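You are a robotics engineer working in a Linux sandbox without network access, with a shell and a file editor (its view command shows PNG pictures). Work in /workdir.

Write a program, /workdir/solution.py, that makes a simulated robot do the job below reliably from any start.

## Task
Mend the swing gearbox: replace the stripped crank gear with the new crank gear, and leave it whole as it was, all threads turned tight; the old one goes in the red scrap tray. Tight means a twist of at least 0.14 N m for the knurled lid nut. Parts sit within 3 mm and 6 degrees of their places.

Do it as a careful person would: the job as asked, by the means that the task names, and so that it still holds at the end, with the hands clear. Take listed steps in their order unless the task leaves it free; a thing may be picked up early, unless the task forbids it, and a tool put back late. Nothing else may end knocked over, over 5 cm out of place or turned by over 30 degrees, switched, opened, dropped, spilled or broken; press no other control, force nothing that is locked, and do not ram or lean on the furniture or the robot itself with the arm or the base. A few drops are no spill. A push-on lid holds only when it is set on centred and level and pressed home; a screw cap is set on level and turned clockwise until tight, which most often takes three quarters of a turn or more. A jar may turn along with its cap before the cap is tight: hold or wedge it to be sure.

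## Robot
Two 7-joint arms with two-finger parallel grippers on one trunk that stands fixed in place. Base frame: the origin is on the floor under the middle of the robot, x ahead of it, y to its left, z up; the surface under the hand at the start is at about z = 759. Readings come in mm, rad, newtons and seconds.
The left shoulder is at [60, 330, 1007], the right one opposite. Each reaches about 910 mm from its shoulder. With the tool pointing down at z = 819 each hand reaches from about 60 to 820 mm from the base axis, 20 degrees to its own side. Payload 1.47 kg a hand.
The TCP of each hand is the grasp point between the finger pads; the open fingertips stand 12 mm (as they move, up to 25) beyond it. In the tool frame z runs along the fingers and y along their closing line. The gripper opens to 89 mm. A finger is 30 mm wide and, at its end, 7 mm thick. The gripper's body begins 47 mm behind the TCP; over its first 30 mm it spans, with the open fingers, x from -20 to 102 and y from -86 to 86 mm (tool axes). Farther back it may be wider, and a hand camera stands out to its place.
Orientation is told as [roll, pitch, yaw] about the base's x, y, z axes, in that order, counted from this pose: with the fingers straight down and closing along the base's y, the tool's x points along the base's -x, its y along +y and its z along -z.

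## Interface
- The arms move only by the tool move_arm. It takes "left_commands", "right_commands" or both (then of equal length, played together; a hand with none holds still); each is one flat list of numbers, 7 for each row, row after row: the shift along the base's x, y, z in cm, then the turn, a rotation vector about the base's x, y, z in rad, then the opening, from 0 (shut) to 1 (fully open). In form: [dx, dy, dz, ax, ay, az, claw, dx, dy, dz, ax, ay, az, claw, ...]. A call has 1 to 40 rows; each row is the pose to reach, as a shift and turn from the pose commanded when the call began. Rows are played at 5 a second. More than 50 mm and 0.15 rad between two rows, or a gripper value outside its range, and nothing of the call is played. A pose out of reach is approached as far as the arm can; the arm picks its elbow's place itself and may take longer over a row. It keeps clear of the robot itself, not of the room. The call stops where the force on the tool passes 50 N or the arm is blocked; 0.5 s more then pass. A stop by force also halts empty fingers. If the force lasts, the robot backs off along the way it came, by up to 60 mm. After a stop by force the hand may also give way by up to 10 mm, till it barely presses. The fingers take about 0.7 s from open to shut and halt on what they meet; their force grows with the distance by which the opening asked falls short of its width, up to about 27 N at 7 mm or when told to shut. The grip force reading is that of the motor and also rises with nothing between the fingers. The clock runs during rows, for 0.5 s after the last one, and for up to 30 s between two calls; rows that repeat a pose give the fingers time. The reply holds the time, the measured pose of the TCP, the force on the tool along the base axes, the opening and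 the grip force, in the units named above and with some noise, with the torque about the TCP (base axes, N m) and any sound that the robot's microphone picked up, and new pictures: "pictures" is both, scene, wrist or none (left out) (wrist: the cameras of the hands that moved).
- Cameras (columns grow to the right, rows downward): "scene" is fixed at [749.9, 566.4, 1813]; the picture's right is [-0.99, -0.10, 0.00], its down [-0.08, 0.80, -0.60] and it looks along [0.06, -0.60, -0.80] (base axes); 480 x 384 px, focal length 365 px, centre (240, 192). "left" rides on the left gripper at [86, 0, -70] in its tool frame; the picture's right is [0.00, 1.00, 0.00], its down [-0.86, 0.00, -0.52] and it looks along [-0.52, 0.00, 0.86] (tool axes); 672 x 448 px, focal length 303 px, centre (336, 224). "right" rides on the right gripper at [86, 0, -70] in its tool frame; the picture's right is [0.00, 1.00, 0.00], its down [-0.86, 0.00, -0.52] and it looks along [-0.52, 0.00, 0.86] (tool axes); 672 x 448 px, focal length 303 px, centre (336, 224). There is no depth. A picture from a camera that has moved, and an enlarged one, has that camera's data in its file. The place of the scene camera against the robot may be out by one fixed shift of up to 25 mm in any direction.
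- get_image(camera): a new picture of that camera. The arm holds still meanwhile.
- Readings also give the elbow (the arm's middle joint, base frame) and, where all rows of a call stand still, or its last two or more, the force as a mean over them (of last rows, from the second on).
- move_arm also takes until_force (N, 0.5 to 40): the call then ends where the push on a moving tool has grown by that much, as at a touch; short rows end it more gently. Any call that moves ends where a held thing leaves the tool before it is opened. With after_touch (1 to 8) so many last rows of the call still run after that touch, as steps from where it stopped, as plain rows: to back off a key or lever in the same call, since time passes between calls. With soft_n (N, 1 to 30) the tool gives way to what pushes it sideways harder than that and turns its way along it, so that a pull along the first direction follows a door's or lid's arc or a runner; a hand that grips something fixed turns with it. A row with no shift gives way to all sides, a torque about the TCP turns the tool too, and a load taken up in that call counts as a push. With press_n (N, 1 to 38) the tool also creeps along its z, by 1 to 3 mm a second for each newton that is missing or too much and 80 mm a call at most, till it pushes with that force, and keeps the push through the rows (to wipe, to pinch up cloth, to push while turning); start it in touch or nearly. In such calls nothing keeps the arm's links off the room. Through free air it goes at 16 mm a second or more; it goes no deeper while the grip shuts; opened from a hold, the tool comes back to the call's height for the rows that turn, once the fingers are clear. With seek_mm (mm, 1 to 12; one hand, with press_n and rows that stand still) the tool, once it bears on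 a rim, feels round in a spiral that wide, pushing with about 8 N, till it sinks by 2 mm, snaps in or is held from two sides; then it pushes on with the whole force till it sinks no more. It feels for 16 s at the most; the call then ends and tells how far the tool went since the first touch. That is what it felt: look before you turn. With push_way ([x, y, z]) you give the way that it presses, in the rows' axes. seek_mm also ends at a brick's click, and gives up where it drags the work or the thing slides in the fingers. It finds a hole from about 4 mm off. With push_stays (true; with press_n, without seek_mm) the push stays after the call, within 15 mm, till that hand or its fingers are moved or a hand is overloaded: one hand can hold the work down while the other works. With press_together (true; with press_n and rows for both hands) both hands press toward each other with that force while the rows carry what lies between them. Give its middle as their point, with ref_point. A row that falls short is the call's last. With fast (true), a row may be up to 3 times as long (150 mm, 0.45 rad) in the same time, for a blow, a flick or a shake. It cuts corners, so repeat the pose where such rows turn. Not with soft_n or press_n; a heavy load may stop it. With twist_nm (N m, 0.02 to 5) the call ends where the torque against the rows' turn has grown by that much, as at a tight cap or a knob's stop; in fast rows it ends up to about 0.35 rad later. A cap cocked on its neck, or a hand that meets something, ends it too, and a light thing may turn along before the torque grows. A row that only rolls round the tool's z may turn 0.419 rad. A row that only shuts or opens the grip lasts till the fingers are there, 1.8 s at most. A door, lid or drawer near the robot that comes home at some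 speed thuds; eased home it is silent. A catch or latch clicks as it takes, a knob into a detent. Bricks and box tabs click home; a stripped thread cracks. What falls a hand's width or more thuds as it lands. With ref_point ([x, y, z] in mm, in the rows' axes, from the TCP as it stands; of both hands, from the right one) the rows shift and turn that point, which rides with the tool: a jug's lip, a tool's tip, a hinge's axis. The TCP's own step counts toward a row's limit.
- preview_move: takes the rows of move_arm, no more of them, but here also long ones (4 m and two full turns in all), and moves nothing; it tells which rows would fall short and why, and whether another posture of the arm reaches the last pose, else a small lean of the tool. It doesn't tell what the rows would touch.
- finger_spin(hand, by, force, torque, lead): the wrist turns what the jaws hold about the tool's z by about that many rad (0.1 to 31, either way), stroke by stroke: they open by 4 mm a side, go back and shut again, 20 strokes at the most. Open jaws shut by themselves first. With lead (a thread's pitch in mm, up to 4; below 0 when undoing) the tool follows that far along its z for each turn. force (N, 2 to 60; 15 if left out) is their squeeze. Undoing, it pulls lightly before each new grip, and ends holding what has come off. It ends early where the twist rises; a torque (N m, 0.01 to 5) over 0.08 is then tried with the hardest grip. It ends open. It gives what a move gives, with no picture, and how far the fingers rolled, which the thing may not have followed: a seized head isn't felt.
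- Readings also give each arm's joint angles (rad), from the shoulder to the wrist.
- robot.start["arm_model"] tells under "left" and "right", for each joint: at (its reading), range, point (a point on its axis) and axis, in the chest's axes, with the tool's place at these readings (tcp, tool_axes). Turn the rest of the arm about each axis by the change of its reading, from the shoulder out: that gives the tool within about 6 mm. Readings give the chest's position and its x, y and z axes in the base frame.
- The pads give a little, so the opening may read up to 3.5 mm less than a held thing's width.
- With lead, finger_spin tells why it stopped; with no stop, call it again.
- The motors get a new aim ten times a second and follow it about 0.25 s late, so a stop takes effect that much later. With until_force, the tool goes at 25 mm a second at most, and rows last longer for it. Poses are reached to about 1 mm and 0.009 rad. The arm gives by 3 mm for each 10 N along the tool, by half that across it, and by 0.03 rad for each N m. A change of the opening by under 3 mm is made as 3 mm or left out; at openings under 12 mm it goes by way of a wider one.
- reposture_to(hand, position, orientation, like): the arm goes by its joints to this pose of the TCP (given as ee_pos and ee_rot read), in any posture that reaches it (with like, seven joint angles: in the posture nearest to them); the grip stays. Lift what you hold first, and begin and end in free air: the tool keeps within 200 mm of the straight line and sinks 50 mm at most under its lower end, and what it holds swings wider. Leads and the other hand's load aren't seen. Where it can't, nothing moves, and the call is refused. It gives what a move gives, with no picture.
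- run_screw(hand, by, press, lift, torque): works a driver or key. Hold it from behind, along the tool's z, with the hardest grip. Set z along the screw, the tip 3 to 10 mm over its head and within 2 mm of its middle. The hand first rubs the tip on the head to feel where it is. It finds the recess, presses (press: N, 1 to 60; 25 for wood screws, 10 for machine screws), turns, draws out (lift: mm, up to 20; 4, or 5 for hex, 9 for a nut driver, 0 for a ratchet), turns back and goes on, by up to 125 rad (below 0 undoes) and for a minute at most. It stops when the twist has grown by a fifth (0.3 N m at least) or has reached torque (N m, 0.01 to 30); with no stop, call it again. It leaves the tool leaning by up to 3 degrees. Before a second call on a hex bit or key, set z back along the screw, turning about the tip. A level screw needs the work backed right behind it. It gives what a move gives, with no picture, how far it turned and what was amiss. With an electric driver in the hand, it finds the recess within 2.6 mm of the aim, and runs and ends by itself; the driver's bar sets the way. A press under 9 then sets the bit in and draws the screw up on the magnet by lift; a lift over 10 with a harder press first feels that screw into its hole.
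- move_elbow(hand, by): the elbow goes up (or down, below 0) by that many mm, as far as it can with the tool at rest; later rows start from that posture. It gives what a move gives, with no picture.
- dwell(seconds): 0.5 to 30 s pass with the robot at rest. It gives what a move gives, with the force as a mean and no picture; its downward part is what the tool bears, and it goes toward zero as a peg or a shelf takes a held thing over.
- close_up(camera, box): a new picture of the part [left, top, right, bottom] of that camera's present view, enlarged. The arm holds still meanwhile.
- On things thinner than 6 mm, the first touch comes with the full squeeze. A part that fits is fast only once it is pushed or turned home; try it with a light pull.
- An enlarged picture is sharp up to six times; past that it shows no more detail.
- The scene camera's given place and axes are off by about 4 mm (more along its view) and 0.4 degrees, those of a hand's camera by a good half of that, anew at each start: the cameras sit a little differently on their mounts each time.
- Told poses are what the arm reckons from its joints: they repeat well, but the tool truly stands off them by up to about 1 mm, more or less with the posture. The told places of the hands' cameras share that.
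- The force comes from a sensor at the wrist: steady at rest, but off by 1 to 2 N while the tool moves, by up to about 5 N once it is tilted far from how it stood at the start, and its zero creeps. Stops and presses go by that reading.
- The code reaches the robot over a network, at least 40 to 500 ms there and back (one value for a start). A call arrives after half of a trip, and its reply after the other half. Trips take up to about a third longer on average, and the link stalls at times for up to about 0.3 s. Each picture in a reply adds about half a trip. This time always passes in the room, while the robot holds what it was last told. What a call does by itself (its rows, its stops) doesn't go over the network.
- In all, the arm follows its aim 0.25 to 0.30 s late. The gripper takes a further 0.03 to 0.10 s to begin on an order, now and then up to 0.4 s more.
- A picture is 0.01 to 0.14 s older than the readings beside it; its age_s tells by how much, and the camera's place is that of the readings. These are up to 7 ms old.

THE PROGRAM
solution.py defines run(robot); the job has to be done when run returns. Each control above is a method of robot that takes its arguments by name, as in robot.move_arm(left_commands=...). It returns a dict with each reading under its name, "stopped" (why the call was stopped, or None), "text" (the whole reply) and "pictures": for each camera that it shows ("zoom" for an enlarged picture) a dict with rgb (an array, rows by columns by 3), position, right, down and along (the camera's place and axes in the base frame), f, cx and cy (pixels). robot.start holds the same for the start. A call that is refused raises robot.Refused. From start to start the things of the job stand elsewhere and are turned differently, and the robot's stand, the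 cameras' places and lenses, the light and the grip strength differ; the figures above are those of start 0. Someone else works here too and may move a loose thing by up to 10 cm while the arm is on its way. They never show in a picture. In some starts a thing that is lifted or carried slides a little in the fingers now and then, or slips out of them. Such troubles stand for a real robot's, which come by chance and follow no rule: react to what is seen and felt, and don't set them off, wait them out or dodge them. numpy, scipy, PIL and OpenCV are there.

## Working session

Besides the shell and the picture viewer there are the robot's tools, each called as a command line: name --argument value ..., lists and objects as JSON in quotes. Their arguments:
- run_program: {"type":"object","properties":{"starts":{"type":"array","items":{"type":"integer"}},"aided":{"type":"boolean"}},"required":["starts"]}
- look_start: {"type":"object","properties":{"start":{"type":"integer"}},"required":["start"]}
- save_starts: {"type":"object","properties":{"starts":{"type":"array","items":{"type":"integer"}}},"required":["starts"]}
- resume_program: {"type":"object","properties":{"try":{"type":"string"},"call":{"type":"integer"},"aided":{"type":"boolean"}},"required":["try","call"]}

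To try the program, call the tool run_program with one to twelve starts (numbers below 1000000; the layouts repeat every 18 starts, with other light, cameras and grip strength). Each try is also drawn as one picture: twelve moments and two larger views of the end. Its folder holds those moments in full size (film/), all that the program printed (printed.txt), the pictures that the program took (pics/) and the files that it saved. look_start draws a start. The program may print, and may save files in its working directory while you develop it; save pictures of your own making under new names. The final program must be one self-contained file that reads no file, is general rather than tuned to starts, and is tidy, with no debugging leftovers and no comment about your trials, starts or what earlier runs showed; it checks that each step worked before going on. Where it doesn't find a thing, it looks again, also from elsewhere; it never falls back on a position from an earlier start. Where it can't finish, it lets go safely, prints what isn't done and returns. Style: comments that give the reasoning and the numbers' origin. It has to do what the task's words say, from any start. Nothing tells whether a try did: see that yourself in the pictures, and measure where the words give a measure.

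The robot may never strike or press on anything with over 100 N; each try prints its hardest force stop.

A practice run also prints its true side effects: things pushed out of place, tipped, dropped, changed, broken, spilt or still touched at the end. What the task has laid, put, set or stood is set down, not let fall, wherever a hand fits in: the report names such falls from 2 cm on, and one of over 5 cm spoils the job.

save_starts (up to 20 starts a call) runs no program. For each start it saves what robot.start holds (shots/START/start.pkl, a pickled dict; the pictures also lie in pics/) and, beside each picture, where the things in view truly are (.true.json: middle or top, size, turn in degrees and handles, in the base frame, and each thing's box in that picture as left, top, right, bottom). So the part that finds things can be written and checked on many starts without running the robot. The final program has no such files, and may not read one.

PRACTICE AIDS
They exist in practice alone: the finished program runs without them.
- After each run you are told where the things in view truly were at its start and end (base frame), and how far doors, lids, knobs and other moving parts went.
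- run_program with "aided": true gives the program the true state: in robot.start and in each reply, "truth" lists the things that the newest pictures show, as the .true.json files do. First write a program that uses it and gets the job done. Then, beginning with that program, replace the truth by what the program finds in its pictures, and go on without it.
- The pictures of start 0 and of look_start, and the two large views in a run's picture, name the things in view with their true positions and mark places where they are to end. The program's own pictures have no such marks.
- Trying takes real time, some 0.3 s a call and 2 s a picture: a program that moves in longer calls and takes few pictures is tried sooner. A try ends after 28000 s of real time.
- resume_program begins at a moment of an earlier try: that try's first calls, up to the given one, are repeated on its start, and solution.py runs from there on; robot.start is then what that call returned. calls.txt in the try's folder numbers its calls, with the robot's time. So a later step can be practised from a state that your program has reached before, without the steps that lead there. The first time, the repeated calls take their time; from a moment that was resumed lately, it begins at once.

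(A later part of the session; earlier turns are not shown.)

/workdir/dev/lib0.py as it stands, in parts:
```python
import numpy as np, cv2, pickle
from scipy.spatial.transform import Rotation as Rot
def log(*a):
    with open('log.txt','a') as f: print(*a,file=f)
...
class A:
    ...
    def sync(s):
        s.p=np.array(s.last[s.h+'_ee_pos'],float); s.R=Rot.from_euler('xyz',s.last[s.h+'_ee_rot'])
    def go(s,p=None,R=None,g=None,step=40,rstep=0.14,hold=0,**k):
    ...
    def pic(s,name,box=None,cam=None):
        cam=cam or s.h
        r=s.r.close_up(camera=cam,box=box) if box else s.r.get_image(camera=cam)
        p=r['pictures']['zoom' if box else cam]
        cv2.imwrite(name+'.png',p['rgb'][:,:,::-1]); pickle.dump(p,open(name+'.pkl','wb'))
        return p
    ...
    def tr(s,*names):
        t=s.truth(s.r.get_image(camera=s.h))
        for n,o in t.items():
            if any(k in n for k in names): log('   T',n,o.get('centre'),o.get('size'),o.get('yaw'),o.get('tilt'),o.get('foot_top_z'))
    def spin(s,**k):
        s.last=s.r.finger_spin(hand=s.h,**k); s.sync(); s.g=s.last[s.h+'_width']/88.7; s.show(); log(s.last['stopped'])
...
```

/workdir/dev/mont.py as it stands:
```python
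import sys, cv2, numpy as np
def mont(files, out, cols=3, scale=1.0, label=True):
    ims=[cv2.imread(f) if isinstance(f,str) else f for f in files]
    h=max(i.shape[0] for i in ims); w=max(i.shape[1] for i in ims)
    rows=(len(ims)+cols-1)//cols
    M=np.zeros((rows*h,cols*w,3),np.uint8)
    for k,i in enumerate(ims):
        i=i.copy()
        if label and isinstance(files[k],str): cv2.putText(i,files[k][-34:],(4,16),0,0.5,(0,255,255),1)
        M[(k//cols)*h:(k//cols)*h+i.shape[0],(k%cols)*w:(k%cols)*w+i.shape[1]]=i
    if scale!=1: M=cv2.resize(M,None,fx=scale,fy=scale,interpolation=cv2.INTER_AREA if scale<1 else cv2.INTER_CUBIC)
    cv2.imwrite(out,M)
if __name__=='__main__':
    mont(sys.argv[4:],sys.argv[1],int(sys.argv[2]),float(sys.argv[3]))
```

```bash
cd /workdir/runs/014*; pwd; cat log.txt | cut -c1-140; python3 ../../dev/mont.py ../../v/a.png 3 1 b?.png c?.png o?.png
```

```text
/workdir/runs/014_start0
t 180.7 [609.5, -41.6, 898.9] [-0.002, 0.0, 3.14] F [0.5, 0.0, -0.1] M [0.0, 0.07, 0.01] w 88.7 0.0 
t 183.8 [610.6, -41.9, 899.8] [0.002, -0.004, -1.573] F [1.0, 0.0, 0.3] M [0.0, 0.14, 0.0] w 88.7 0.1 
t 185.2 [607.8, -62.8, 889.9] [0.0, -0.004, -1.574] F [0.7, 0.2, 0.4] M [-0.04, 0.09, 0.0] w 26.7 0.0 
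t 187.0 [608.2, -62.9, 840.8] [0.0, -0.004, -1.574] F [0.4, 0.2, 0.6] M [-0.03, 0.06, 0.0] w 26.7 0.0 
t 189.4 [608.0, -62.9, 841.1] [0.0, -0.004, -1.574] F [-0.3, 0.0, 0.9] M [-0.06, 0.09, 0.0] w 12.8 27.1 
t 190.6 [608.2, -62.7, 843.9] [0.0, -0.004, -1.574] F [0.3, 0.2, 0.0] M [-0.07, 0.09, -0.01] w 12.8 26.9 
t 191.6 [608.1, -62.7, 847.0] [0.0, -0.004, -1.574] F [0.3, 0.1, 0.1] M [-0.04, 0.07, -0.01] w 12.8 27.2 
t 192.6 [608.1, -62.8, 850.0] [0.0, -0.004, -1.574] F [0.3, 0.3, 0.3] M [-0.04, 0.11, 0.0] w 12.8 26.9 
t 193.6 [608.2, -62.8, 852.8] [0.0, -0.004, -1.574] F [0.5, 0.4, 0.1] M [-0.06, 0.1, -0.01] w 12.8 26.9 
t 196.7 [607.9, -62.5, 898.0] [0.0, -0.004, -1.574] F [0.6, 0.4, 0.0] M [-0.07, 0.08, -0.01] w 12.8 26.8 
   T worm wheel [608.0, -63.0, 869.0] [30.0, 30.0, 26.0] -90.0 1 [856.0, 882.0]
   T stripped crank gear [608.0, -36.0, 812.0] [38.0, 38.0, 26.0] -90.0 0 [799.0, 825.0]
t 198.9 [620.1, 189.9, 900.3] [0.0, -0.005, -1.574] F [0.5, 0.3, 0.2] M [-0.05, 0.08, 0.0] w 12.8 26.9 
t 200.1 [620.6, 190.4, 815.2] [0.002, -0.004, -1.574] F [0.7, 0.3, 0.3] M [-0.05, 0.09, -0.01] w 12.8 27.2 
t 203.0 [620.8, 190.0, 798.0] [0.0, -0.004, -1.574] F [0.9, 0.3, 0.6] M [-0.05, 0.12, -0.01] w 12.8 26.4 stopped in row 11 (left hand): the 
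     ["stopped in row 11 (left hand): the force on the tool changed by as much as was asked; the commanded pose now lies on the row's line, 
t 204.4 [620.8, 190.1, 798.0] [0.0, -0.004, -1.574] F [0.8, 0.3, 0.5] M [-0.06, 0.13, 0.0] w 26.4 0.0 
t 205.8 [619.3, 189.9, 900.7] [0.002, -0.004, -1.574] F [0.5, 0.3, 0.3] M [-0.06, 0.08, -0.01] w 26.4 0.1 
   T worm wheel [621.0, 190.0, 772.0] [30.0, 30.0, 26.0] -90.0 0 [759.0, 785.0]
   T stripped crank gear [608.0, -36.0, 812.0] [38.0, 38.0, 26.0] -90.0 0 [799.0, 825.0]
t 207.7 [607.8, -35.3, 900.4] [0.002, -0.002, -1.57] F [1.4, 1.0, 0.3] M [-0.14, 0.19, -0.01] w 26.4 0.1 
t 209.9 [606.9, -35.7, 837.1] [0.0, -0.003, -1.574] F [0.8, 0.5, 0.5] M [-0.07, 0.12, 0.0] w 26.4 0.1 
t 212.1 [607.6, -35.6, 837.6] [0.002, -0.003, -1.574] F [3.1, 0.3, 0.5] M [-0.09, 0.07, 0.0] w 12.8 26.8 
t 215.1 [607.4, -36.1, 882.0] [0.0, -0.003, -1.574] F [0.7, 0.5, 0.1] M [-0.08, 0.11, -0.01] w 12.8 26.8 
t 216.9 [607.5, -35.9, 902.2] [0.0, -0.003, -1.574] F [0.8, 0.4, 0.0] M [-0.06, 0.11, -0.01] w 12.8 27.2 
t 218.5 [503.7, 46.9, 900.1] [0.0, -0.003, -1.574] F [0.9, 0.2, 0.1] M [-0.03, 0.12, 0.0] w 12.8 26.9 
t 219.7 [504.1, 47.1, 815.4] [0.002, -0.003, -1.574] F [0.8, 0.3, 0.0] M [-0.05, 0.12, -0.01] w 12.8 26.6 
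t 222.1 [504.1, 47.2, 801.2] [0.0, -0.003, -1.574] F [0.9, 0.2, 0.8] M [-0.04, 0.14, 0.0] w 12.8 26.9 stopped in row 9 (left hand): the forc
     ["stopped in row 9 (left hand): the force on the tool changed by as much as was asked; the commanded pose now lies on the row's line, a
t 223.5 [504.1, 47.2, 801.2] [0.0, -0.003, -1.574] F [0.9, 0.2, 0.4] M [-0.04, 0.13, 0.0] w 26.4 0.0 
t 224.8 [505.3, 46.7, 900.6] [0.002, -0.003, -1.573] F [0.9, 0.4, 0.6] M [-0.07, 0.14, -0.01] w 26.4 0.1 
   T stripped crank gear [504.0, 47.0, 776.0] [38.0, 38.0, 26.0] -90.0 0 [763.0, 789.0]
t 227.1 [610.1, -61.1, 871.4] [0.0, -0.004, -1.574] F [0.9, 0.5, 0.3] M [-0.09, 0.12, -0.01] w 88.7 0.1 
```

View /workdir/v/a.png

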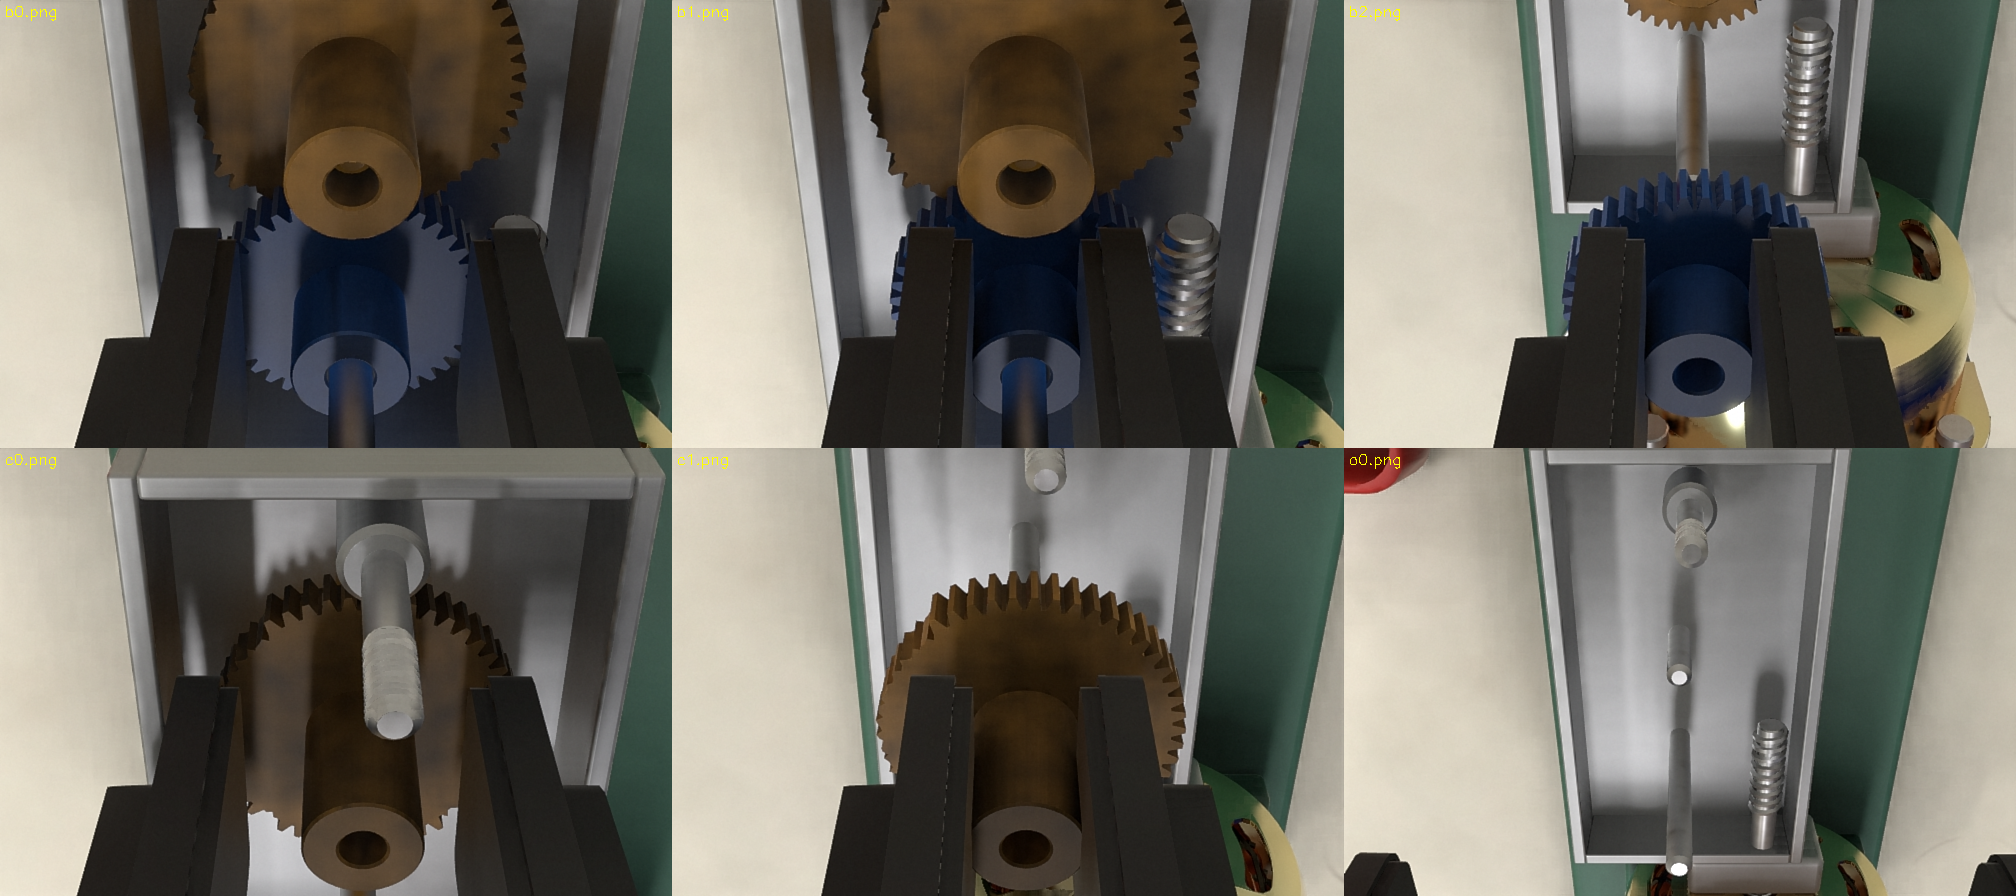

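```bash
cd /workdir; tail -1 runs/014_start0/calls.txt;  cat > dev/e1.py <<'E'
def fine(a,p):
    a.go(p,hold=1)
    for i in range(2):
        e=np.array(p)-a.last[a.h+'_ee_pos']
        if np.abs(e).max()<0.25: break
        a.go(a.p+e,hold=1)
def run(robot):
    a=A(robot); a.g=1
    Y=[0,0,-np.pi/2]
    a.go([610,-42,900],Y,g=0.3)
    a.go([647,138,900])
    fine(a,[647,138,797.5])
    a.go(g=0,hold=5)
    a.go([647,138,900])
    a.go([608,-36,900])
    a.pic('c0',[236,190,436,324])
    fine(a,[608,-36,862])
    a.pic('c1',[236,190,436,324])
    a.go(a.p+[0,0,-30],step=2,until_force=3)
    a.tr('new cr')
    a.pic('c2',[236,190,436,324])
    a.go(g=0.3,hold=2)
    a.go([608,-36,900])
    a.go([621,190,900])
    fine(a,[621,190,801])
    a.go(g=0,hold=5)
    a.go([621,190,900])
    a.go([608,-63,900])
    fine(a,[608,-63,892])
    a.pic('b0',[236,190,436,324])
    a.go(a.p+[0,0,-56],step=2,until_force=3)
    a.pic('b1',[236,190,436,324])
    a.tr('new cr','wheel')
E
cat dev/lib0.py dev/e1.py > solution.py
```

```text
103 227.2 s close_up
```

resume_program --try "014_start0" --call 103 --aided true

```text
start 0: the program ran to its end; ended at 265 s after 32 calls; force stops 0; side effects: swing wheel is still touched; picture: runs/015_start0/film.png
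truly, at the start (base frame, mm): new crank gear middle [647.0, 138.0, 772.0], turned 40.0 degrees; gearbox lid middle [610.0, -42.0, 823.0], turned -90.0 degrees; knurled lid nut middle [610.0, -5.0, 841.0], turned -90.0 degrees; swing knob middle [608.0, -63.0, 847.0], turned -90.0 degrees; swing scrap top [505.0, 47.0, 763.0], turned -92.0 degrees; red scrap tray middle [505.0, 47.0, 771.0], turned -92.0 degrees
truly, at the end (base frame, mm): new crank gear middle [608.0, -36.0, 812.0], turned 42.0 degrees; worm wheel middle [608.0, -64.0, 857.0], turned -90.0 degrees; gearbox lid middle [511.0, 170.0, 767.0], turned -90.0 degrees; knurled lid nut middle [600.0, 100.0, 769.0], turned -90.0 degrees; swing knob middle [681.0, 70.0, 773.0], turned -90.0 degrees; stripped crank gear middle [504.0, 47.0, 776.0], turned -90.0 degrees; swing scrap top [505.0, 47.0, 763.0], turned -92.0 degrees; red scrap tray middle [505.0, 47.0, 771.0], turned -92.0 degrees; bare end shield middle [980.0, -50.0, 771.0], turned -90.0 degrees; bare end shield middle [980.0, 60.0, 771.0], turned -70.0 degrees; press ram middle [1015.0, -215.0, 923.0], slid to -0.0 (shut 0.0, open 44.0); new ball bearing middle [970.0, 150.0, 762.0], turned -90.0 degrees
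truly, parts that move: press ram slides from 0 (shut) to 44 (open) mm: -0 at the start, -0 to -0 on the way, -0 at the end
```

```bash
cd /workdir/runs/015*; pwd; grep -v '^     \[.stopped' log.txt | cut -c1-130; python3 ../../dev/mont.py ../../v/a.png 3 0.8 c?.png b?.png; tail -1 calls.txt
```

```text
/workdir/runs/015_start0
t 229.3 [609.8, -41.6, 898.2] [0.002, 0.002, -1.569] F [0.9, 0.3, 0.3] M [-0.05, 0.13, 0.0] w 26.7 0.0 
t 230.9 [646.0, 138.6, 898.0] [0.002, -0.002, -1.571] F [0.8, 0.0, 0.0] M [-0.01, 0.13, 0.0] w 26.7 0.0 
t 232.4 [647.0, 138.9, 795.8] [0.002, 0.0, -1.569] F [0.8, 0.3, 0.4] M [-0.06, 0.11, 0.0] w 26.7 0.1 
t 233.4 [646.9, 137.8, 798.4] [0.002, 0.002, -1.569] F [0.9, 0.3, 0.4] M [-0.05, 0.12, -0.01] w 26.7 0.1 
t 234.4 [646.9, 137.8, 797.0] [0.002, 0.002, -1.569] F [1.0, 0.3, 0.2] M [-0.05, 0.14, -0.01] w 26.7 0.2 
t 236.4 [646.8, 137.8, 797.0] [0.002, 0.002, -1.569] F [1.1, 0.2, 0.3] M [-0.03, 0.15, -0.01] w 13.3 26.8 
t 237.7 [646.3, 138.5, 898.4] [0.0, 0.002, -1.569] F [0.8, 0.3, 0.3] M [-0.03, 0.11, -0.02] w 13.3 26.3 
t 239.3 [608.0, -35.3, 898.7] [0.003, 0.002, -1.569] F [1.3, 0.3, 0.3] M [-0.05, 0.18, 0.0] w 13.3 26.5 
t 240.4 [607.6, -35.8, 860.0] [0.002, 0.0, -1.569] F [0.6, 0.1, 0.0] M [-0.02, 0.09, -0.02] w 13.3 27.4 
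t 241.5 [608.6, -35.5, 862.2] [0.002, 0.002, -1.569] F [0.8, 0.4, 0.1] M [-0.07, 0.11, -0.01] w 13.3 27.1 
t 242.5 [607.4, -36.6, 861.9] [0.002, 0.002, -1.569] F [0.8, 0.4, 0.3] M [-0.07, 0.11, -0.01] w 13.3 27.0 
t 246.2 [607.7, -36.4, 836.7] [0.002, 0.002, -1.569] F [0.9, 0.3, 1.0] M [-0.03, 0.13, 0.0] w 13.3 26.5 stopped in row 15 (left ha
   T new crank gear [608.0, -36.0, 812.0] [38.0, 38.0, 26.0] 42.0 0 [799.0, 825.0]
t 247.9 [607.6, -36.4, 836.6] [0.002, 0.002, -1.569] F [1.0, 0.3, 0.5] M [-0.04, 0.14, 0.0] w 26.4 0.0 
t 248.9 [608.3, -35.3, 898.8] [0.002, 0.002, -1.569] F [0.9, 0.4, -0.2] M [-0.06, 0.13, 0.0] w 26.4 0.1 
t 250.7 [620.8, 189.1, 900.0] [0.002, -0.002, -1.571] F [0.7, 0.1, 0.1] M [-0.03, 0.1, -0.01] w 26.4 0.1 
t 252.1 [621.0, 190.5, 800.5] [0.002, 0.002, -1.569] F [1.0, 0.6, 0.5] M [-0.09, 0.14, -0.01] w 26.4 0.1 
t 253.2 [621.1, 189.5, 800.7] [0.002, 0.002, -1.569] F [1.0, 0.3, 0.3] M [-0.05, 0.14, -0.01] w 26.4 0.0 
t 254.2 [621.0, 190.5, 801.9] [0.002, 0.002, -1.569] F [0.9, 0.6, 0.4] M [-0.09, 0.13, -0.01] w 26.4 0.1 
t 256.2 [621.0, 190.5, 801.9] [0.002, 0.002, -1.569] F [0.9, 0.5, 0.4] M [-0.08, 0.14, -0.01] w 12.8 27.0 
t 257.4 [620.2, 190.8, 898.9] [0.0, 0.002, -1.569] F [0.9, 0.5, -0.2] M [-0.08, 0.13, -0.01] w 12.8 26.4 
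t 259.4 [607.8, -62.8, 899.1] [0.002, 0.004, -1.569] F [0.8, 0.6, 0.2] M [-0.09, 0.12, 0.0] w 12.8 26.6 
t 260.5 [607.8, -62.7, 892.1] [0.002, 0.002, -1.569] F [1.0, 0.2, 0.3] M [-0.04, 0.14, 0.0] w 12.8 26.8 
t 261.5 [607.8, -62.6, 892.2] [0.002, 0.002, -1.569] F [0.9, 0.3, 0.3] M [-0.05, 0.13, -0.01] w 12.8 27.0 
t 262.5 [608.5, -63.7, 891.5] [0.002, 0.002, -1.569] F [0.7, 0.5, 0.4] M [-0.09, 0.1, -0.01] w 12.8 26.7 
t 264.4 [608.1, -63.3, 884.1] [0.002, 0.002, -1.569] F [0.7, 0.7, 0.7] M [-0.04, 0.1, 0.0] w 12.8 27.1 stopped in row 6 (left hand
   T new crank gear [608.0, -36.0, 812.0] [38.0, 38.0, 26.0] 42.0 0 [799.0, 825.0]
   T worm wheel [608.0, -64.0, 857.0] [30.0, 30.0, 26.0] -90.0 0 [844.0, 870.0]
135 264.6 s get_image
```

View /workdir/v/a.png

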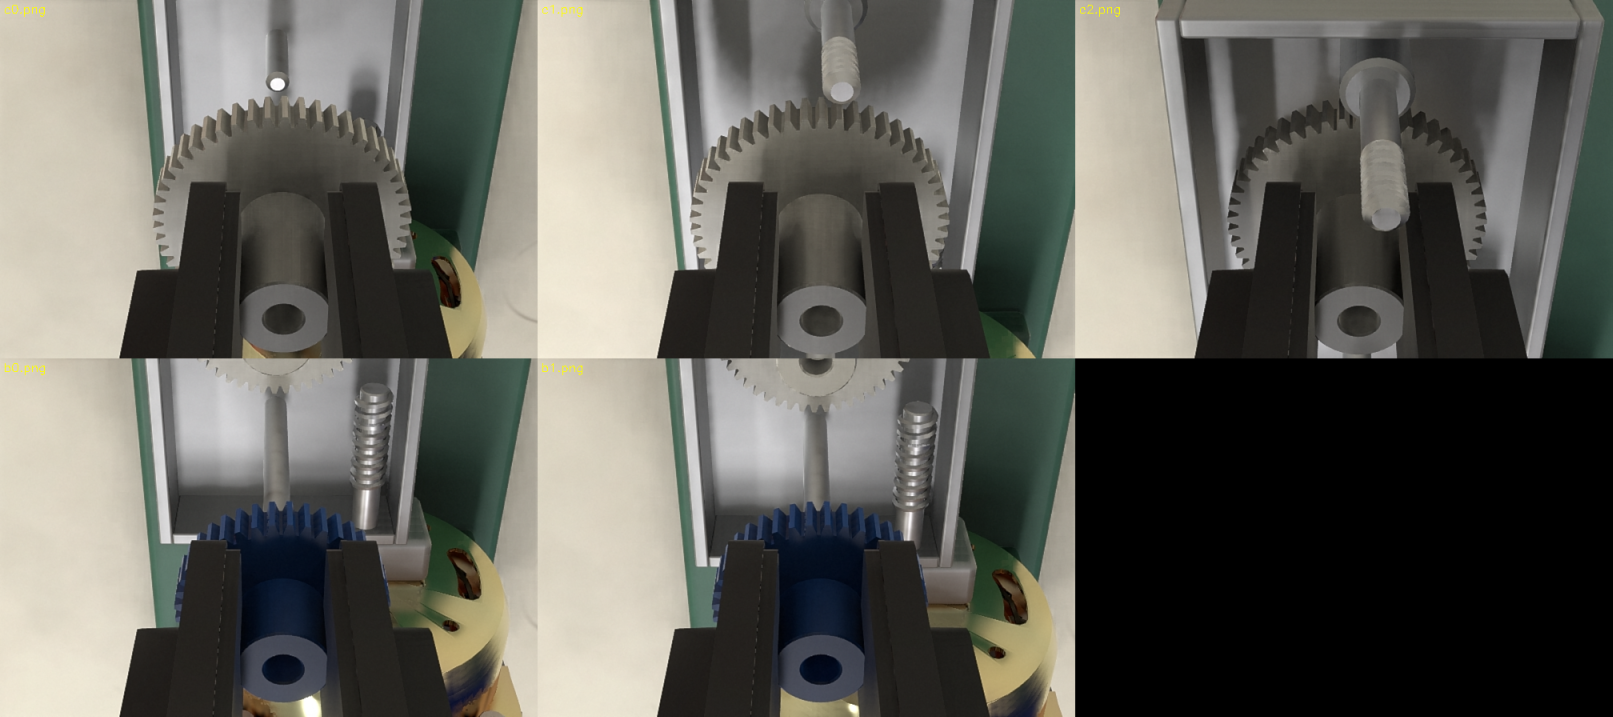

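```bash
cd /workdir; cat > dev/e1.py <<'E'
def run(robot):
    a=A(robot); a.g=0
    a.go(hold=2,press_n=5,seek_mm=3)
    a.sync()
    a.tr('new cr','wheel')
    a.go([a.p[0],a.p[1],836],step=2,until_force=3)
    a.tr('new cr','wheel')
    a.pic('b1',[236,190,436,324])
    a.go(hold=2)
E
cat dev/lib0.py dev/e1.py > solution.py
```

```text
(no output)
```

resume_program --try "015_start0" --call 135 --aided true

```text
start 0: the program ran to its end; ended at 286 s after 6 calls; force stops 0; side effects: none; picture: runs/016_start0/film.png
truly, at the start (base frame, mm): new crank gear middle [647.0, 138.0, 772.0], turned 40.0 degrees; gearbox lid middle [610.0, -42.0, 823.0], turned -90.0 degrees; knurled lid nut middle [610.0, -5.0, 841.0], turned -90.0 degrees; swing knob middle [608.0, -63.0, 847.0], turned -90.0 degrees; swing scrap top [505.0, 47.0, 763.0], turned -92.0 degrees; red scrap tray middle [505.0, 47.0, 771.0], turned -92.0 degrees
truly, at the end (base frame, mm): new crank gear middle [608.0, -36.0, 812.0], turned 45.0 degrees; worm wheel middle [620.0, 190.0, 772.0], turned -90.0 degrees; gearbox lid middle [511.0, 170.0, 767.0], turned -90.0 degrees; knurled lid nut middle [600.0, 100.0, 769.0], turned -90.0 degrees; swing knob middle [681.0, 70.0, 773.0], turned -90.0 degrees; stripped crank gear middle [504.0, 47.0, 776.0], turned -90.0 degrees; swing scrap top [505.0, 47.0, 763.0], turned -92.0 degrees; red scrap tray middle [505.0, 47.0, 771.0], turned -92.0 degrees; bare end shield middle [980.0, -50.0, 771.0], turned -90.0 degrees; bare end shield middle [980.0, 60.0, 771.0], turned -70.0 degrees; new ball bearing middle [970.0, 150.0, 762.0], turned -90.0 degrees; press ram middle [1015.0, -215.0, 923.0], slid to -0.0 (shut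 0.0, open 44.0)
truly, parts that move: press ram slides from 0 (shut) to 44 (open) mm: -0 at the start, -0 to -0 on the way, -0 at the end
```

```bash
cd /workdir/runs/016*; pwd; cat log.txt | cut -c1-330;  tail -1 calls.txt
```

```text
/workdir/runs/016_start0
t 283.6 [605.0, -68.4, 869.8] [0.003, -0.002, -1.573] F [0.7, -0.7, 6.5] M [-0.05, 0.09, -0.01] w 0.0 19.9 
     ['the left tool went since the first touch: [-3.7, -4.3, 0.0]']
   T new crank gear [608.0, -36.0, 812.0] [38.0, 38.0, 26.0] 45.0 0 [799.0, 825.0]
   T worm wheel [620.0, 190.0, 772.0] [30.0, 30.0, 26.0] -90.0 0 [759.0, 785.0]
t 284.9 [604.5, -68.0, 870.0] [0.005, -0.002, -1.573] F [2.0, -0.1, 3.2] M [-0.05, 0.09, -0.01] w 0.0 20.1 stopped in row 3 (left hand): the force on the tool changed 
     ["stopped in row 3 (left hand): the force on the tool changed by as much as was asked; the commanded pose now lies on the row's line, as far along as the tool got"]
   T new crank gear [608.0, -36.0, 812.0] [38.0, 38.0, 26.0] 45.0 0 [799.0, 825.0]
   T worm wheel [620.0, 190.0, 772.0] [30.0, 30.0, 26.0] -90.0 0 [759.0, 785.0]
t 286.4 [604.5, -68.0, 870.0] [0.003, -0.002, -1.574] F [1.5, -0.4, 3.3] M [-0.06, 0.09, -0.01] w 0.0 20.7 
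141 286.4 s move_arm
```

```bash
cd /workdir/runs/; paste <(sed -n '118,136p' 015_start0/calls.txt) <(sed -n '118,136p' 016_start0/calls.txt); cat 016_start0/printed.txt; ls 016_start0/film 016_start0/pics; python3 ../dev/mont.py ../v/a.png 2 0.8 016_start0/b1.png
```

```text
118 246.2 s get_image	118 245.4 s get_image
119 246.4 s close_up	119 245.6 s close_up
120 247.9 s move_arm	120 247.1 s move_arm
121 248.9 s move_arm	121 248.1 s move_arm
122 250.7 s move_arm	122 250.1 s move_arm
123 252.1 s move_arm	123 251.5 s move_arm
124 253.2 s move_arm	124 252.5 s move_arm
125 254.2 s move_arm	125 253.5 s move_arm
126 256.2 s move_arm	126 255.6 s move_arm
127 257.4 s move_arm	127 256.8 s move_arm
128 259.4 s move_arm	128 258.8 s move_arm
129 260.5 s move_arm	129 259.8 s move_arm
130 261.5 s move_arm	130 260.8 s move_arm
131 262.5 s move_arm	131 261.9 s move_arm
132 262.6 s close_up	132 261.9 s close_up
133 264.4 s move_arm	133 266.1 s move_arm
134 264.5 s close_up	134 266.2 s close_up
135 264.6 s get_image	135 266.3 s get_image
	136 283.6 s move_arm
016_start0/film:
00_227s.png
01_227s.png
02_239s.png
03_239s.png
04_252s.png
05_252s.png
06_266s.png
07_266s.png
08_284s.png
09_284s.png
10_286s.png
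11_286s.png

016_start0/pics:
162_left.json
162_left.png
165_left.json
165_left.png
167_left.json
167_left.png
168_zoom.json
168_zoom.png
```

resume_program --try "015_start0" --call 134 --aided true

```text
start 0: the program ran to its end; ended at 286 s after 6 calls; force stops 0; side effects: none; picture: runs/017_start0/film.png
truly, at the start (base frame, mm): new crank gear middle [647.0, 138.0, 772.0], turned 40.0 degrees; gearbox lid middle [610.0, -42.0, 823.0], turned -90.0 degrees; knurled lid nut middle [610.0, -5.0, 841.0], turned -90.0 degrees; swing knob middle [608.0, -63.0, 847.0], turned -90.0 degrees; swing scrap top [505.0, 47.0, 763.0], turned -92.0 degrees; red scrap tray middle [505.0, 47.0, 771.0], turned -92.0 degrees
truly, at the end (base frame, mm): new crank gear middle [608.0, -36.0, 812.0], turned 46.0 degrees; worm wheel middle [620.0, 190.0, 772.0], turned -90.0 degrees; gearbox lid middle [511.0, 170.0, 767.0], turned -90.0 degrees; knurled lid nut middle [600.0, 100.0, 769.0], turned -90.0 degrees; swing knob middle [681.0, 70.0, 773.0], turned -90.0 degrees; stripped crank gear middle [504.0, 47.0, 776.0], turned -90.0 degrees; swing scrap top [505.0, 47.0, 763.0], turned -92.0 degrees; red scrap tray middle [505.0, 47.0, 771.0], turned -92.0 degrees; bare end shield middle [980.0, -50.0, 771.0], turned -90.0 degrees; bare end shield middle [980.0, 60.0, 771.0], turned -70.0 degrees; new ball bearing middle [970.0, 150.0, 762.0], turned -90.0 degrees; press ram middle [1015.0, -215.0, 923.0], slid to -0.0 (shut 0.0, open 44.0)
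truly, parts that move: press ram slides from 0 (shut) to 44 (open) mm: -0 at the start, -0 to -0 on the way, -0 at the end
```

```bash
cd /workdir/runs/017*; pwd; cat log.txt | cut -c1-330;  tail -1 calls.txt
```

```text
/workdir/runs/017_start0
t 283.7 [609.8, -61.7, 869.8] [0.0, -0.002, -1.571] F [-1.2, -0.5, 5.1] M [-0.11, 0.15, 0.0] w 0.0 19.5 
     ['the left tool went since the first touch: [1.1, 2.0, 0.0]']
   T new crank gear [608.0, -36.0, 812.0] [38.0, 38.0, 26.0] 46.0 0 [799.0, 825.0]
   T worm wheel [620.0, 190.0, 772.0] [30.0, 30.0, 26.0] -90.0 0 [759.0, 785.0]
t 285.0 [609.9, -61.6, 869.8] [-0.002, 0.002, -1.571] F [-1.3, 0.4, 3.4] M [-0.07, 0.14, -0.01] w 0.0 19.7 stopped in row 3 (left hand): the force on the tool changed 
     ["stopped in row 3 (left hand): the force on the tool changed by as much as was asked; the commanded pose now lies on the row's line, as far along as the tool got"]
   T new crank gear [608.0, -36.0, 812.0] [38.0, 38.0, 26.0] 46.0 0 [799.0, 825.0]
   T worm wheel [620.0, 190.0, 772.0] [30.0, 30.0, 26.0] -90.0 0 [759.0, 785.0]
t 286.5 [610.8, -60.0, 869.9] [0.002, 0.002, -1.569] F [0.1, 0.2, 1.3] M [-0.07, 0.1, -0.01] w 0.0 20.0 
140 286.5 s move_arm
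```

```bash
cd /workdir; cat > dev/e1.py <<'E'
def fine(a,p):
    a.go(p,hold=1)
    for i in range(2):
        e=np.array(p)-a.last[a.h+'_ee_pos']
        if np.abs(e).max()<0.4: break
        a.go(a.p+e*0.6,hold=1)
def run(robot):
    a=A(robot); a.g=1
    Y=[0,0,-np.pi/2]
    a.go([610,-42,900],Y,g=0.3)
    a.go([621,190,900])
    fine(a,[621,190,801])
    a.go(g=0,hold=5)
    a.go([621,190,900])
    a.go([608,-63,900])
    a.pic('b0',[236,190,436,324])
    for dx,dy in [(x,0) for x in np.arange(-3,3.1,0.5)]+[(0,y) for y in np.arange(-3,3.1,0.5)]:
        a.go([608+dx,-63+dy,888],hold=1)
        p0=a.last['left_ee_pos']
        a.go(a.p+[0,0,-12],step=1,until_force=4)
        l=a.last
        log('RES',dx,dy,np.round(np.array(p0)-[608,-63,0],1),np.round(np.array(l['left_ee_pos'])-[608,-63,0],1),l['left_ft_force'],l['left_moment'],bool(l['stopped']))
        a.go([a.p[0],a.p[1],888],step=4)
    a.pic('b1',[236,190,436,324])
    a.tr('wheel')
E
cat dev/lib0.py dev/e1.py > solution.py
```

```text
(no output)
```

resume_program --try "014_start0" --call 103 --aided true

```text
start 0: the program ran to its end; ended at 356 s after 89 calls; force stops 0; side effects: swing wheel is still touched; picture: runs/018_start0/film.png
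truly, at the start (base frame, mm): new crank gear middle [647.0, 138.0, 772.0], turned 40.0 degrees; gearbox lid middle [610.0, -42.0, 823.0], turned -90.0 degrees; knurled lid nut middle [610.0, -5.0, 841.0], turned -90.0 degrees; swing knob middle [608.0, -63.0, 847.0], turned -90.0 degrees; swing scrap top [505.0, 47.0, 763.0], turned -92.0 degrees; red scrap tray middle [505.0, 47.0, 771.0], turned -92.0 degrees
truly, at the end (base frame, mm): new crank gear middle [647.0, 138.0, 772.0], turned 40.0 degrees; worm wheel middle [608.0, -60.0, 861.0], turned -90.0 degrees; gearbox lid middle [511.0, 170.0, 767.0], turned -90.0 degrees; knurled lid nut middle [600.0, 100.0, 769.0], turned -90.0 degrees; swing knob middle [681.0, 70.0, 773.0], turned -90.0 degrees; stripped crank gear middle [504.0, 47.0, 776.0], turned -90.0 degrees; swing scrap top [505.0, 47.0, 763.0], turned -92.0 degrees; red scrap tray middle [505.0, 47.0, 771.0], turned -92.0 degrees; bare end shield middle [980.0, -50.0, 771.0], turned -90.0 degrees; bare end shield middle [980.0, 60.0, 771.0], turned -70.0 degrees; new ball bearing middle [970.0, 150.0, 762.0], turned -90.0 degrees; press ram middle [1015.0, -215.0, 923.0], slid to -0.0 (shut 0.0, open 44.0)
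truly, parts that move: press ram slides from 0 (shut) to 44 (open) mm: -0 at the start, -0 to -0 on the way, -0 at the end
```

```bash
cd /workdir/runs/018*; pwd; grep -E "RES|T " log.txt | cut -c1-330;  tail -1 calls.txt
```

```text
/workdir/runs/018_start0
RES -3.0 0 [-3.700e+00  7.000e-01  8.867e+02] [-3.200e+00  7.000e-01  8.867e+02] [0.7, 0.3, 0.6] [-0.05, 0.12, -0.01] True
RES -2.5 0 [-3.200e+00 -3.000e-01  8.879e+02] [-2.600e+00 -1.000e-01  8.866e+02] [1.3, 0.8, 1.0] [-0.05, 0.09, 0.0] True
RES -2.0 0 [-2.400e+00 -4.000e-01  8.877e+02] [-9.000e-01  1.000e-01  8.799e+02] [4.5, -0.9, -0.6] [-0.11, 0.0, 0.0] True
RES -1.5 0 [-2.000e+00  3.000e-01  8.888e+02] [-1.500e+00  1.000e-01  8.855e+02] [3.1, 0.2, 1.1] [-0.07, 0.06, -0.01] True
RES -1.0 0 [-2.600e+00 -1.000e-01  8.876e+02] [-8.000e-01  2.000e-01  8.763e+02] [4.1, -0.3, 1.5] [-0.09, 0.04, 0.0] False
RES -0.5 0 [-1.600e+00  1.000e-01  8.879e+02] [-6.00e-01  2.00e-01  8.77e+02] [3.9, -0.4, 1.4] [-0.05, -0.07, 0.0] False
RES 0.0 0 [-1.700e+00  1.000e-01  8.876e+02] [-5.000e-01  1.000e-01  8.759e+02] [3.1, -0.1, 0.3] [-0.12, 0.02, 0.0] False
RES 0.5 0 [-7.000e-01  1.000e-01  8.877e+02] [-4.000e-01  1.000e-01  8.759e+02] [0.8, 0.3, 0.5] [-0.05, 0.12, 0.0] False
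RES 1.0 0 [-6.000e-01  3.000e-01  8.879e+02] [-1.000e-01  2.000e-01  8.757e+02] [0.8, 0.5, 0.7] [-0.08, 0.11, 0.0] False
RES 1.5 0 [6.000e-01 3.000e-01 8.882e+02] [1.000e-01 3.000e-01 8.842e+02] [0.7, 0.2, 0.4] [-0.05, 0.13, 0.0] True
RES 2.0 0 [2.300e+00 1.000e-01 8.889e+02] [ 1.600e+00 -1.000e-01  8.861e+02] [0.4, 0.2, 0.7] [-0.04, 0.16, -0.01] True
RES 2.5 0 [ 2.800e+00 -1.000e-01  8.883e+02] [ 2.800e+00 -2.000e-01  8.865e+02] [0.8, 0.3, 0.9] [-0.05, 0.11, -0.01] True
RES 3.0 0 [ 3.200e+00 -3.000e-01  8.876e+02] [ 3.300e+00 -2.000e-01  8.866e+02] [0.9, 0.3, 1.0] [-0.05, 0.13, -0.01] True
RES 0 -3.0 [ 5.000e-01 -2.500e+00  8.877e+02] [  0.   -2.5 885.2] [0.7, 0.6, 1.1] [-0.06, 0.1, 0.0] True
RES 0 -2.5 [-1.000e-01 -2.400e+00  8.881e+02] [ 2.000e-01 -2.500e+00  8.852e+02] [0.6, 0.4, 1.1] [-0.05, 0.11, 0.0] True
RES 0 -2.0 [ 2.000e-01 -2.600e+00  8.878e+02] [ 2.000e-01 -2.600e+00  8.851e+02] [0.8, 0.2, 1.0] [-0.02, 0.13, -0.01] True
RES 0 -1.5 [ 1.000e-01 -1.400e+00  8.878e+02] [-1.000e-01 -2.000e-01  8.832e+02] [0.6, 0.9, 0.8] [-0.02, 0.13, 0.0] True
RES 0 -1.0 [-2.000e-01 -1.700e+00  8.883e+02] [  0.   -1.3 883.8] [0.8, 0.9, 0.7] [-0.04, 0.11, 0.0] True
RES 0 -0.5 [ 3.000e-01 -1.100e+00  8.882e+02] [ 2.000e-01 -4.000e-01  8.832e+02] [0.8, 0.9, 0.6] [-0.04, 0.14, 0.0] True
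RES 0 0.0 [-1.000e-01 -4.000e-01  8.883e+02] [-2.000e-01 -3.000e-01  8.825e+02] [0.6, 0.6, 0.3] [-0.04, 0.09, 0.0] True
RES 0 0.5 [-4.000e-01  4.000e-01  8.884e+02] [1.000e-01 1.000e-01 8.767e+02] [0.6, 0.3, 0.5] [-0.04, 0.08, 0.0] False
RES 0 1.0 [-5.000e-01  4.000e-01  8.881e+02] [1.000e-01 3.000e-01 8.765e+02] [0.8, 0.2, 0.5] [-0.03, 0.12, 0.0] False
RES 0 1.5 [-5.000e-01  1.400e+00  8.887e+02] [-4.000e-01  4.000e-01  8.772e+02] [1.3, -2.3, 1.5] [-0.12, 0.08, 0.0] False
RES 0 2.0 [1.000e-01 1.000e+00 8.886e+02] [-2.000e-01  6.000e-01  8.832e+02] [1.0, -0.5, 0.9] [-0.08, 0.09, 0.0] True
RES 0 2.5 [-5.00e-01  3.10e+00  8.88e+02] [2.000e-01 3.000e+00 8.852e+02] [0.7, 0.2, 1.2] [-0.04, 0.12, 0.0] True
RES 0 3.0 [-2.000e-01  3.000e+00  8.878e+02] [1.000e-01 2.900e+00 8.849e+02] [0.9, 0.2, 1.0] [-0.03, 0.15, -0.01] True
   T worm wheel [608.0, -60.0, 861.0] [30.0, 30.0, 26.0] -90.0 0 [848.0, 875.0]
192 355.5 s get_image
```

```bash
cd /workdir; sed -i "s/^import numpy as np, cv2, pickle/import numpy as np, cv2, pickle\nnp.set_printoptions(suppress=True,precision=2,linewidth=200)/" dev/lib0.py; cat > dev/e1.py <<'E'
def fine(a,p):
    a.go(p,hold=1)
    for i in range(2):
        e=np.array(p)-a.last[a.h+'_ee_pos']
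        if np.abs(e).max()<0.4: break
        a.go(a.p+e*0.6,hold=1)
def run(robot):
    a=A(robot); a.g=1
    Y=[0,0,-np.pi/2]
    a.go([610,-42,900],Y,g=0.3)
    a.go([647,138,900])
    fine(a,[647,138,797.5])
    a.go(g=0,hold=5)
    a.go([647,138,900])
    a.go([608,-36,900])
    fine(a,[608,-35.8,862])
    a.go(a.p+[0,0,-30],step=2,until_force=6)
    a.tr('new cr')
    a.go(g=0.3,hold=2)
    a.go([608,-36,900])
    a.go([621,190,900])
    fine(a,[621,190,801])
    a.go(g=0,hold=5)
    a.go([621,190,900])
    a.go([608,-63,900])
    for mode in [dict(press_n=5,seek_mm=4),dict(press_n=6,soft_n=1)]:
      for dx,dy in [(1.3,0),(0,-1.3),(2.5,0),(0,2.8),(-2.5,-2.5)]:
        a.go([608+dx,-63+dy,890],hold=1)
        a.go(a.p+[0,0,-12],step=1,until_force=3)
        p0=a.last['left_ee_pos']; t0=a.last['clock']
        a.go(hold=6,**mode); a.sync()
        l=a.last
        log('RES',mode,dx,dy,np.array(p0)-[608,-63,0],np.array(l['left_ee_pos'])-[608,-63,0],l['left_ee_rot'],l['left_ft_force'],round(l['clock']-t0,1),l['stopped'],[x for x in l['text'].split('\n') if 'went' in x or 'heard' in x])
        a.tr('wheel','new cr')
        a.go([a.p[0],a.p[1],890],step=4)
        a.go(R=Y)
    a.pic('b1',[236,190,436,324])
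    a.tr('wheel')
E
cat dev/lib0.py dev/e1.py > solution.py
```

```text
(no output)
```

resume_program --try "014_start0" --call 103 --aided true

```text
start 0: the program ran to its end; ended at 375 s after 84 calls; force stops 0; side effects: swing wheel is still touched; picture: runs/019_start0/film.png
truly, at the start (base frame, mm): new crank gear middle [647.0, 138.0, 772.0], turned 40.0 degrees; gearbox lid middle [610.0, -42.0, 823.0], turned -90.0 degrees; knurled lid nut middle [610.0, -5.0, 841.0], turned -90.0 degrees; swing knob middle [608.0, -63.0, 847.0], turned -90.0 degrees; swing scrap top [505.0, 47.0, 763.0], turned -92.0 degrees; red scrap tray middle [505.0, 47.0, 771.0], turned -92.0 degrees
truly, at the end (base frame, mm): new crank gear middle [608.0, -36.0, 812.0], turned 49.0 degrees; worm wheel middle [604.0, -65.0, 860.0], turned -90.0 degrees; gearbox lid middle [511.0, 170.0, 767.0], turned -90.0 degrees; knurled lid nut middle [600.0, 100.0, 769.0], turned -90.0 degrees; swing knob middle [681.0, 70.0, 773.0], turned -90.0 degrees; stripped crank gear middle [504.0, 47.0, 776.0], turned -90.0 degrees; swing scrap top [505.0, 47.0, 763.0], turned -92.0 degrees; red scrap tray middle [505.0, 47.0, 771.0], turned -92.0 degrees; bare end shield middle [980.0, -50.0, 771.0], turned -90.0 degrees; bare end shield middle [980.0, 60.0, 771.0], turned -70.0 degrees; press ram middle [1015.0, -215.0, 923.0], slid to -0.0 (shut 0.0, open 44.0); new ball bearing middle [970.0, 150.0, 762.0], turned -90.0 degrees
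truly, parts that move: press ram slides from 0 (shut) to 44 (open) mm: -0 at the start, -0 to -0 on the way, -0 at the end
```

```bash
cd /workdir/runs/019*; pwd; grep -E "RES|T " log.txt | cut -c1-330;  tail -1 calls.txt
```

```text
/workdir/runs/019_start0
   T new crank gear [608.0, -36.0, 831.0] [38.0, 38.0, 26.0] 44.0 0 [818.0, 844.0]
RES {'press_n': 5, 'seek_mm': 4} 1.3 0 [  1.4   0.2 883.9] [  0.2   0.3 838.2] [0.004, -0.002, -1.567] [0.9, 0.4, 0.9] 6.8 stopped in row 7 (left hand): it sank and bears again, or is held from two sides; the commanded pose is now the measured one ['the left tool went since the first touch: [-1.4, 0.1, -45.9]']
   T new crank gear [608.0, -36.0, 812.0] [38.0, 38.0, 26.0] 49.0 0 [799.0, 825.0]
   T worm wheel [608.0, -63.0, 812.0] [30.0, 30.0, 26.0] -90.0 0 [799.0, 825.0]
RES {'press_n': 5, 'seek_mm': 4} 0 -1.3 [  0.3  -0.9 883.3] [  0.2   0.4 838.2] [-0.002, -0.002, -1.574] [0.6, -0.1, 0.9] 8.0 stopped in row 7 (left hand): it sank and bears again, or is held from two sides; the commanded pose is now the measured one ['the left tool went since the first touch: [0.0, 1.2, -45.1]']
   T new crank gear [608.0, -36.0, 812.0] [38.0, 38.0, 26.0] 49.0 0 [799.0, 825.0]
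   T worm wheel [608.0, -63.0, 812.0] [30.0, 30.0, 26.0] -90.0 0 [799.0, 825.0]
RES {'press_n': 5, 'seek_mm': 4} 2.5 0 [  2.6  -0.4 884.6] [ -0.3  -0.1 838.2] [0.002, 0.003, -1.574] [0.7, 0.3, 1.2] 6.9 stopped in row 7 (left hand): it sank and bears again, or is held from two sides; the commanded pose is now the measured one ['the left tool went since the first touch: [-2.8, 0.3, -46.5]']
   T new crank gear [608.0, -36.0, 812.0] [38.0, 38.0, 26.0] 49.0 0 [799.0, 825.0]
   T worm wheel [608.0, -63.0, 812.0] [30.0, 30.0, 26.0] -90.0 0 [799.0, 825.0]
RES {'press_n': 5, 'seek_mm': 4} 0 2.8 [  0.7   3.  884.6] [ -0.4   0.5 838.3] [0.007, -0.011, -1.574] [0.8, 0.4, 0.8] 7.8 stopped in row 7 (left hand): it sank and bears again, or is held from two sides; the commanded pose is now the measured one ['the left tool went since the first touch: [-1.2, -2.3, -46.4]']
   T new crank gear [608.0, -36.0, 812.0] [38.0, 38.0, 26.0] 49.0 0 [799.0, 825.0]
   T worm wheel [608.0, -63.0, 812.0] [30.0, 30.0, 26.0] -90.0 1 [799.0, 825.0]
RES {'press_n': 5, 'seek_mm': 4} -2.5 -2.5 [ -1.7  -2.9 884.6] [ -0.2  -0.1 838.3] [0.0, 0.005, -1.574] [1.0, 0.4, 1.0] 7.5 stopped in row 7 (left hand): it sank and bears again, or is held from two sides; the commanded pose is now the measured one ['the left tool went since the first touch: [1.4, 3.1, -46.5]']
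   T new crank gear [608.0, -36.0, 812.0] [38.0, 38.0, 26.0] 49.0 0 [799.0, 825.0]
   T worm wheel [608.0, -63.0, 812.0] [30.0, 30.0, 26.0] -90.0 0 [799.0, 825.0]
RES {'press_n': 6, 'soft_n': 1} 1.3 0 [  0.6   0.3 883.2] [ -0.4   0.6 877.6] [0.002, 0.004, -1.574] [1.0, -0.6, 0.4] 2.0 None []
   T new crank gear [608.0, -36.0, 812.0] [38.0, 38.0, 26.0] 49.0 0 [799.0, 825.0]
   T worm wheel [608.0, -63.0, 851.0] [30.0, 30.0, 26.0] -90.0 0 [838.0, 864.0]
RES {'press_n': 6, 'soft_n': 1} 0 -1.3 [  0.7  -0.8 883.5] [ -0.2   0.4 879.2] [-0.005, -0.005, -1.566] [2.6, 0.4, 0.1] 2.0 None []
   T new crank gear [608.0, -36.0, 812.0] [38.0, 38.0, 26.0] 49.0 0 [799.0, 825.0]
   T worm wheel [608.0, -63.0, 853.0] [30.0, 30.0, 26.0] -90.0 0 [840.0, 866.0]
RES {'press_n': 6, 'soft_n': 1} 2.5 0 [  2.7   0.  884.7] [  2.8   0.  884.7] [0.005, 0.002, -1.575] [0.2, 1.3, 6.6] 2.1 None []
   T new crank gear [608.0, -36.0, 812.0] [38.0, 38.0, 26.0] 49.0 0 [799.0, 825.0]
   T worm wheel [611.0, -64.0, 858.0] [30.0, 30.0, 26.0] -90.0 0 [845.0, 872.0]
RES {'press_n': 6, 'soft_n': 1} 0 2.8 [ -0.8   2.6 884.4] [  0.3   0.7 878.4] [-0.005, -0.002, -1.567] [1.9, -2.0, 1.4] 2.0 None []
   T new crank gear [608.0, -36.0, 812.0] [38.0, 38.0, 26.0] 49.0 0 [799.0, 825.0]
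   T worm wheel [608.0, -63.0, 852.0] [30.0, 30.0, 26.0] -90.0 0 [839.0, 865.0]
RES {'press_n': 6, 'soft_n': 1} -2.5 -2.5 [ -2.8  -2.  884.3] [ -2.6  -2.3 884.3] [0.003, 0.002, -1.574] [0.2, 1.2, 5.4] 2.0 None []
   T new crank gear [608.0, -36.0, 812.0] [38.0, 38.0, 26.0] 49.0 0 [799.0, 825.0]
   T worm wheel [606.0, -66.0, 858.0] [30.0, 30.0, 26.0] -90.0 0 [845.0, 871.0]
   T worm wheel [604.0, -65.0, 860.0] [30.0, 30.0, 26.0] -90.0 0 [847.0, 873.0]
187 375.3 s get_image
```

```bash
cd /workdir; cat > dev/e1.py <<'E'
def fine(a,p):
    a.go(p,hold=1)
    for i in range(2):
        e=np.array(p)-a.last[a.h+'_ee_pos']
        if np.abs(e).max()<0.4: break
        a.go(a.p+e*0.6,hold=1)
def seek(a,f=5):
    a.go(hold=2,press_n=f,seek_mm=4); a.sync()
def run(robot):
    a=A(robot); a.g=0
    Y=[0,0,-np.pi/2]
    a.go([608,-63,890],Y)
    a.go(a.p+[0,0,-12],step=1,until_force=3)
    seek(a)
    a.tr('wheel')
    a.go(g=0.3,hold=2)
    a.go([608,-63,900],Y)
    a.go([511,170,900],g=0.8)
    fine(a,[511,170,784])
    a.go(g=0,hold=5)
    a.go([511,170,900])
    a.go([610,-42,900])
    a.pic('l0',[186,150,486,350])
    fine(a,[610,-42,866])
    a.pic('l1')
    a.go(a.p+[0,0,-30],step=2,until_force=3)
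    a.tr('gearbox lid')
    seek(a)
    a.tr('gearbox lid')
    a.go(g=0.8,hold=2)
    a.go([610,-42,900],Y)
    a.go([600,100,900],g=0.4)
    fine(a,[600,100,791])
    a.go(g=0,hold=5)
    a.go([600,100,900])
    a.go([610,-5,900])
    fine(a,[610,-5,878])
    a.go(a.p+[0,0,-12],step=1,until_force=3)
    a.tr('nut')
    a.pic('n0',[236,190,436,324])
    for i in range(4):
        a.spin(by=20,lead=0.8,force=25,torque=0.2)
        a.tr('nut')
        if a.last['stopped']: break
    a.pic('n1',[236,190,436,324])
E
cat dev/lib0.py dev/e1.py > solution.py
```

```text
(no output)
```

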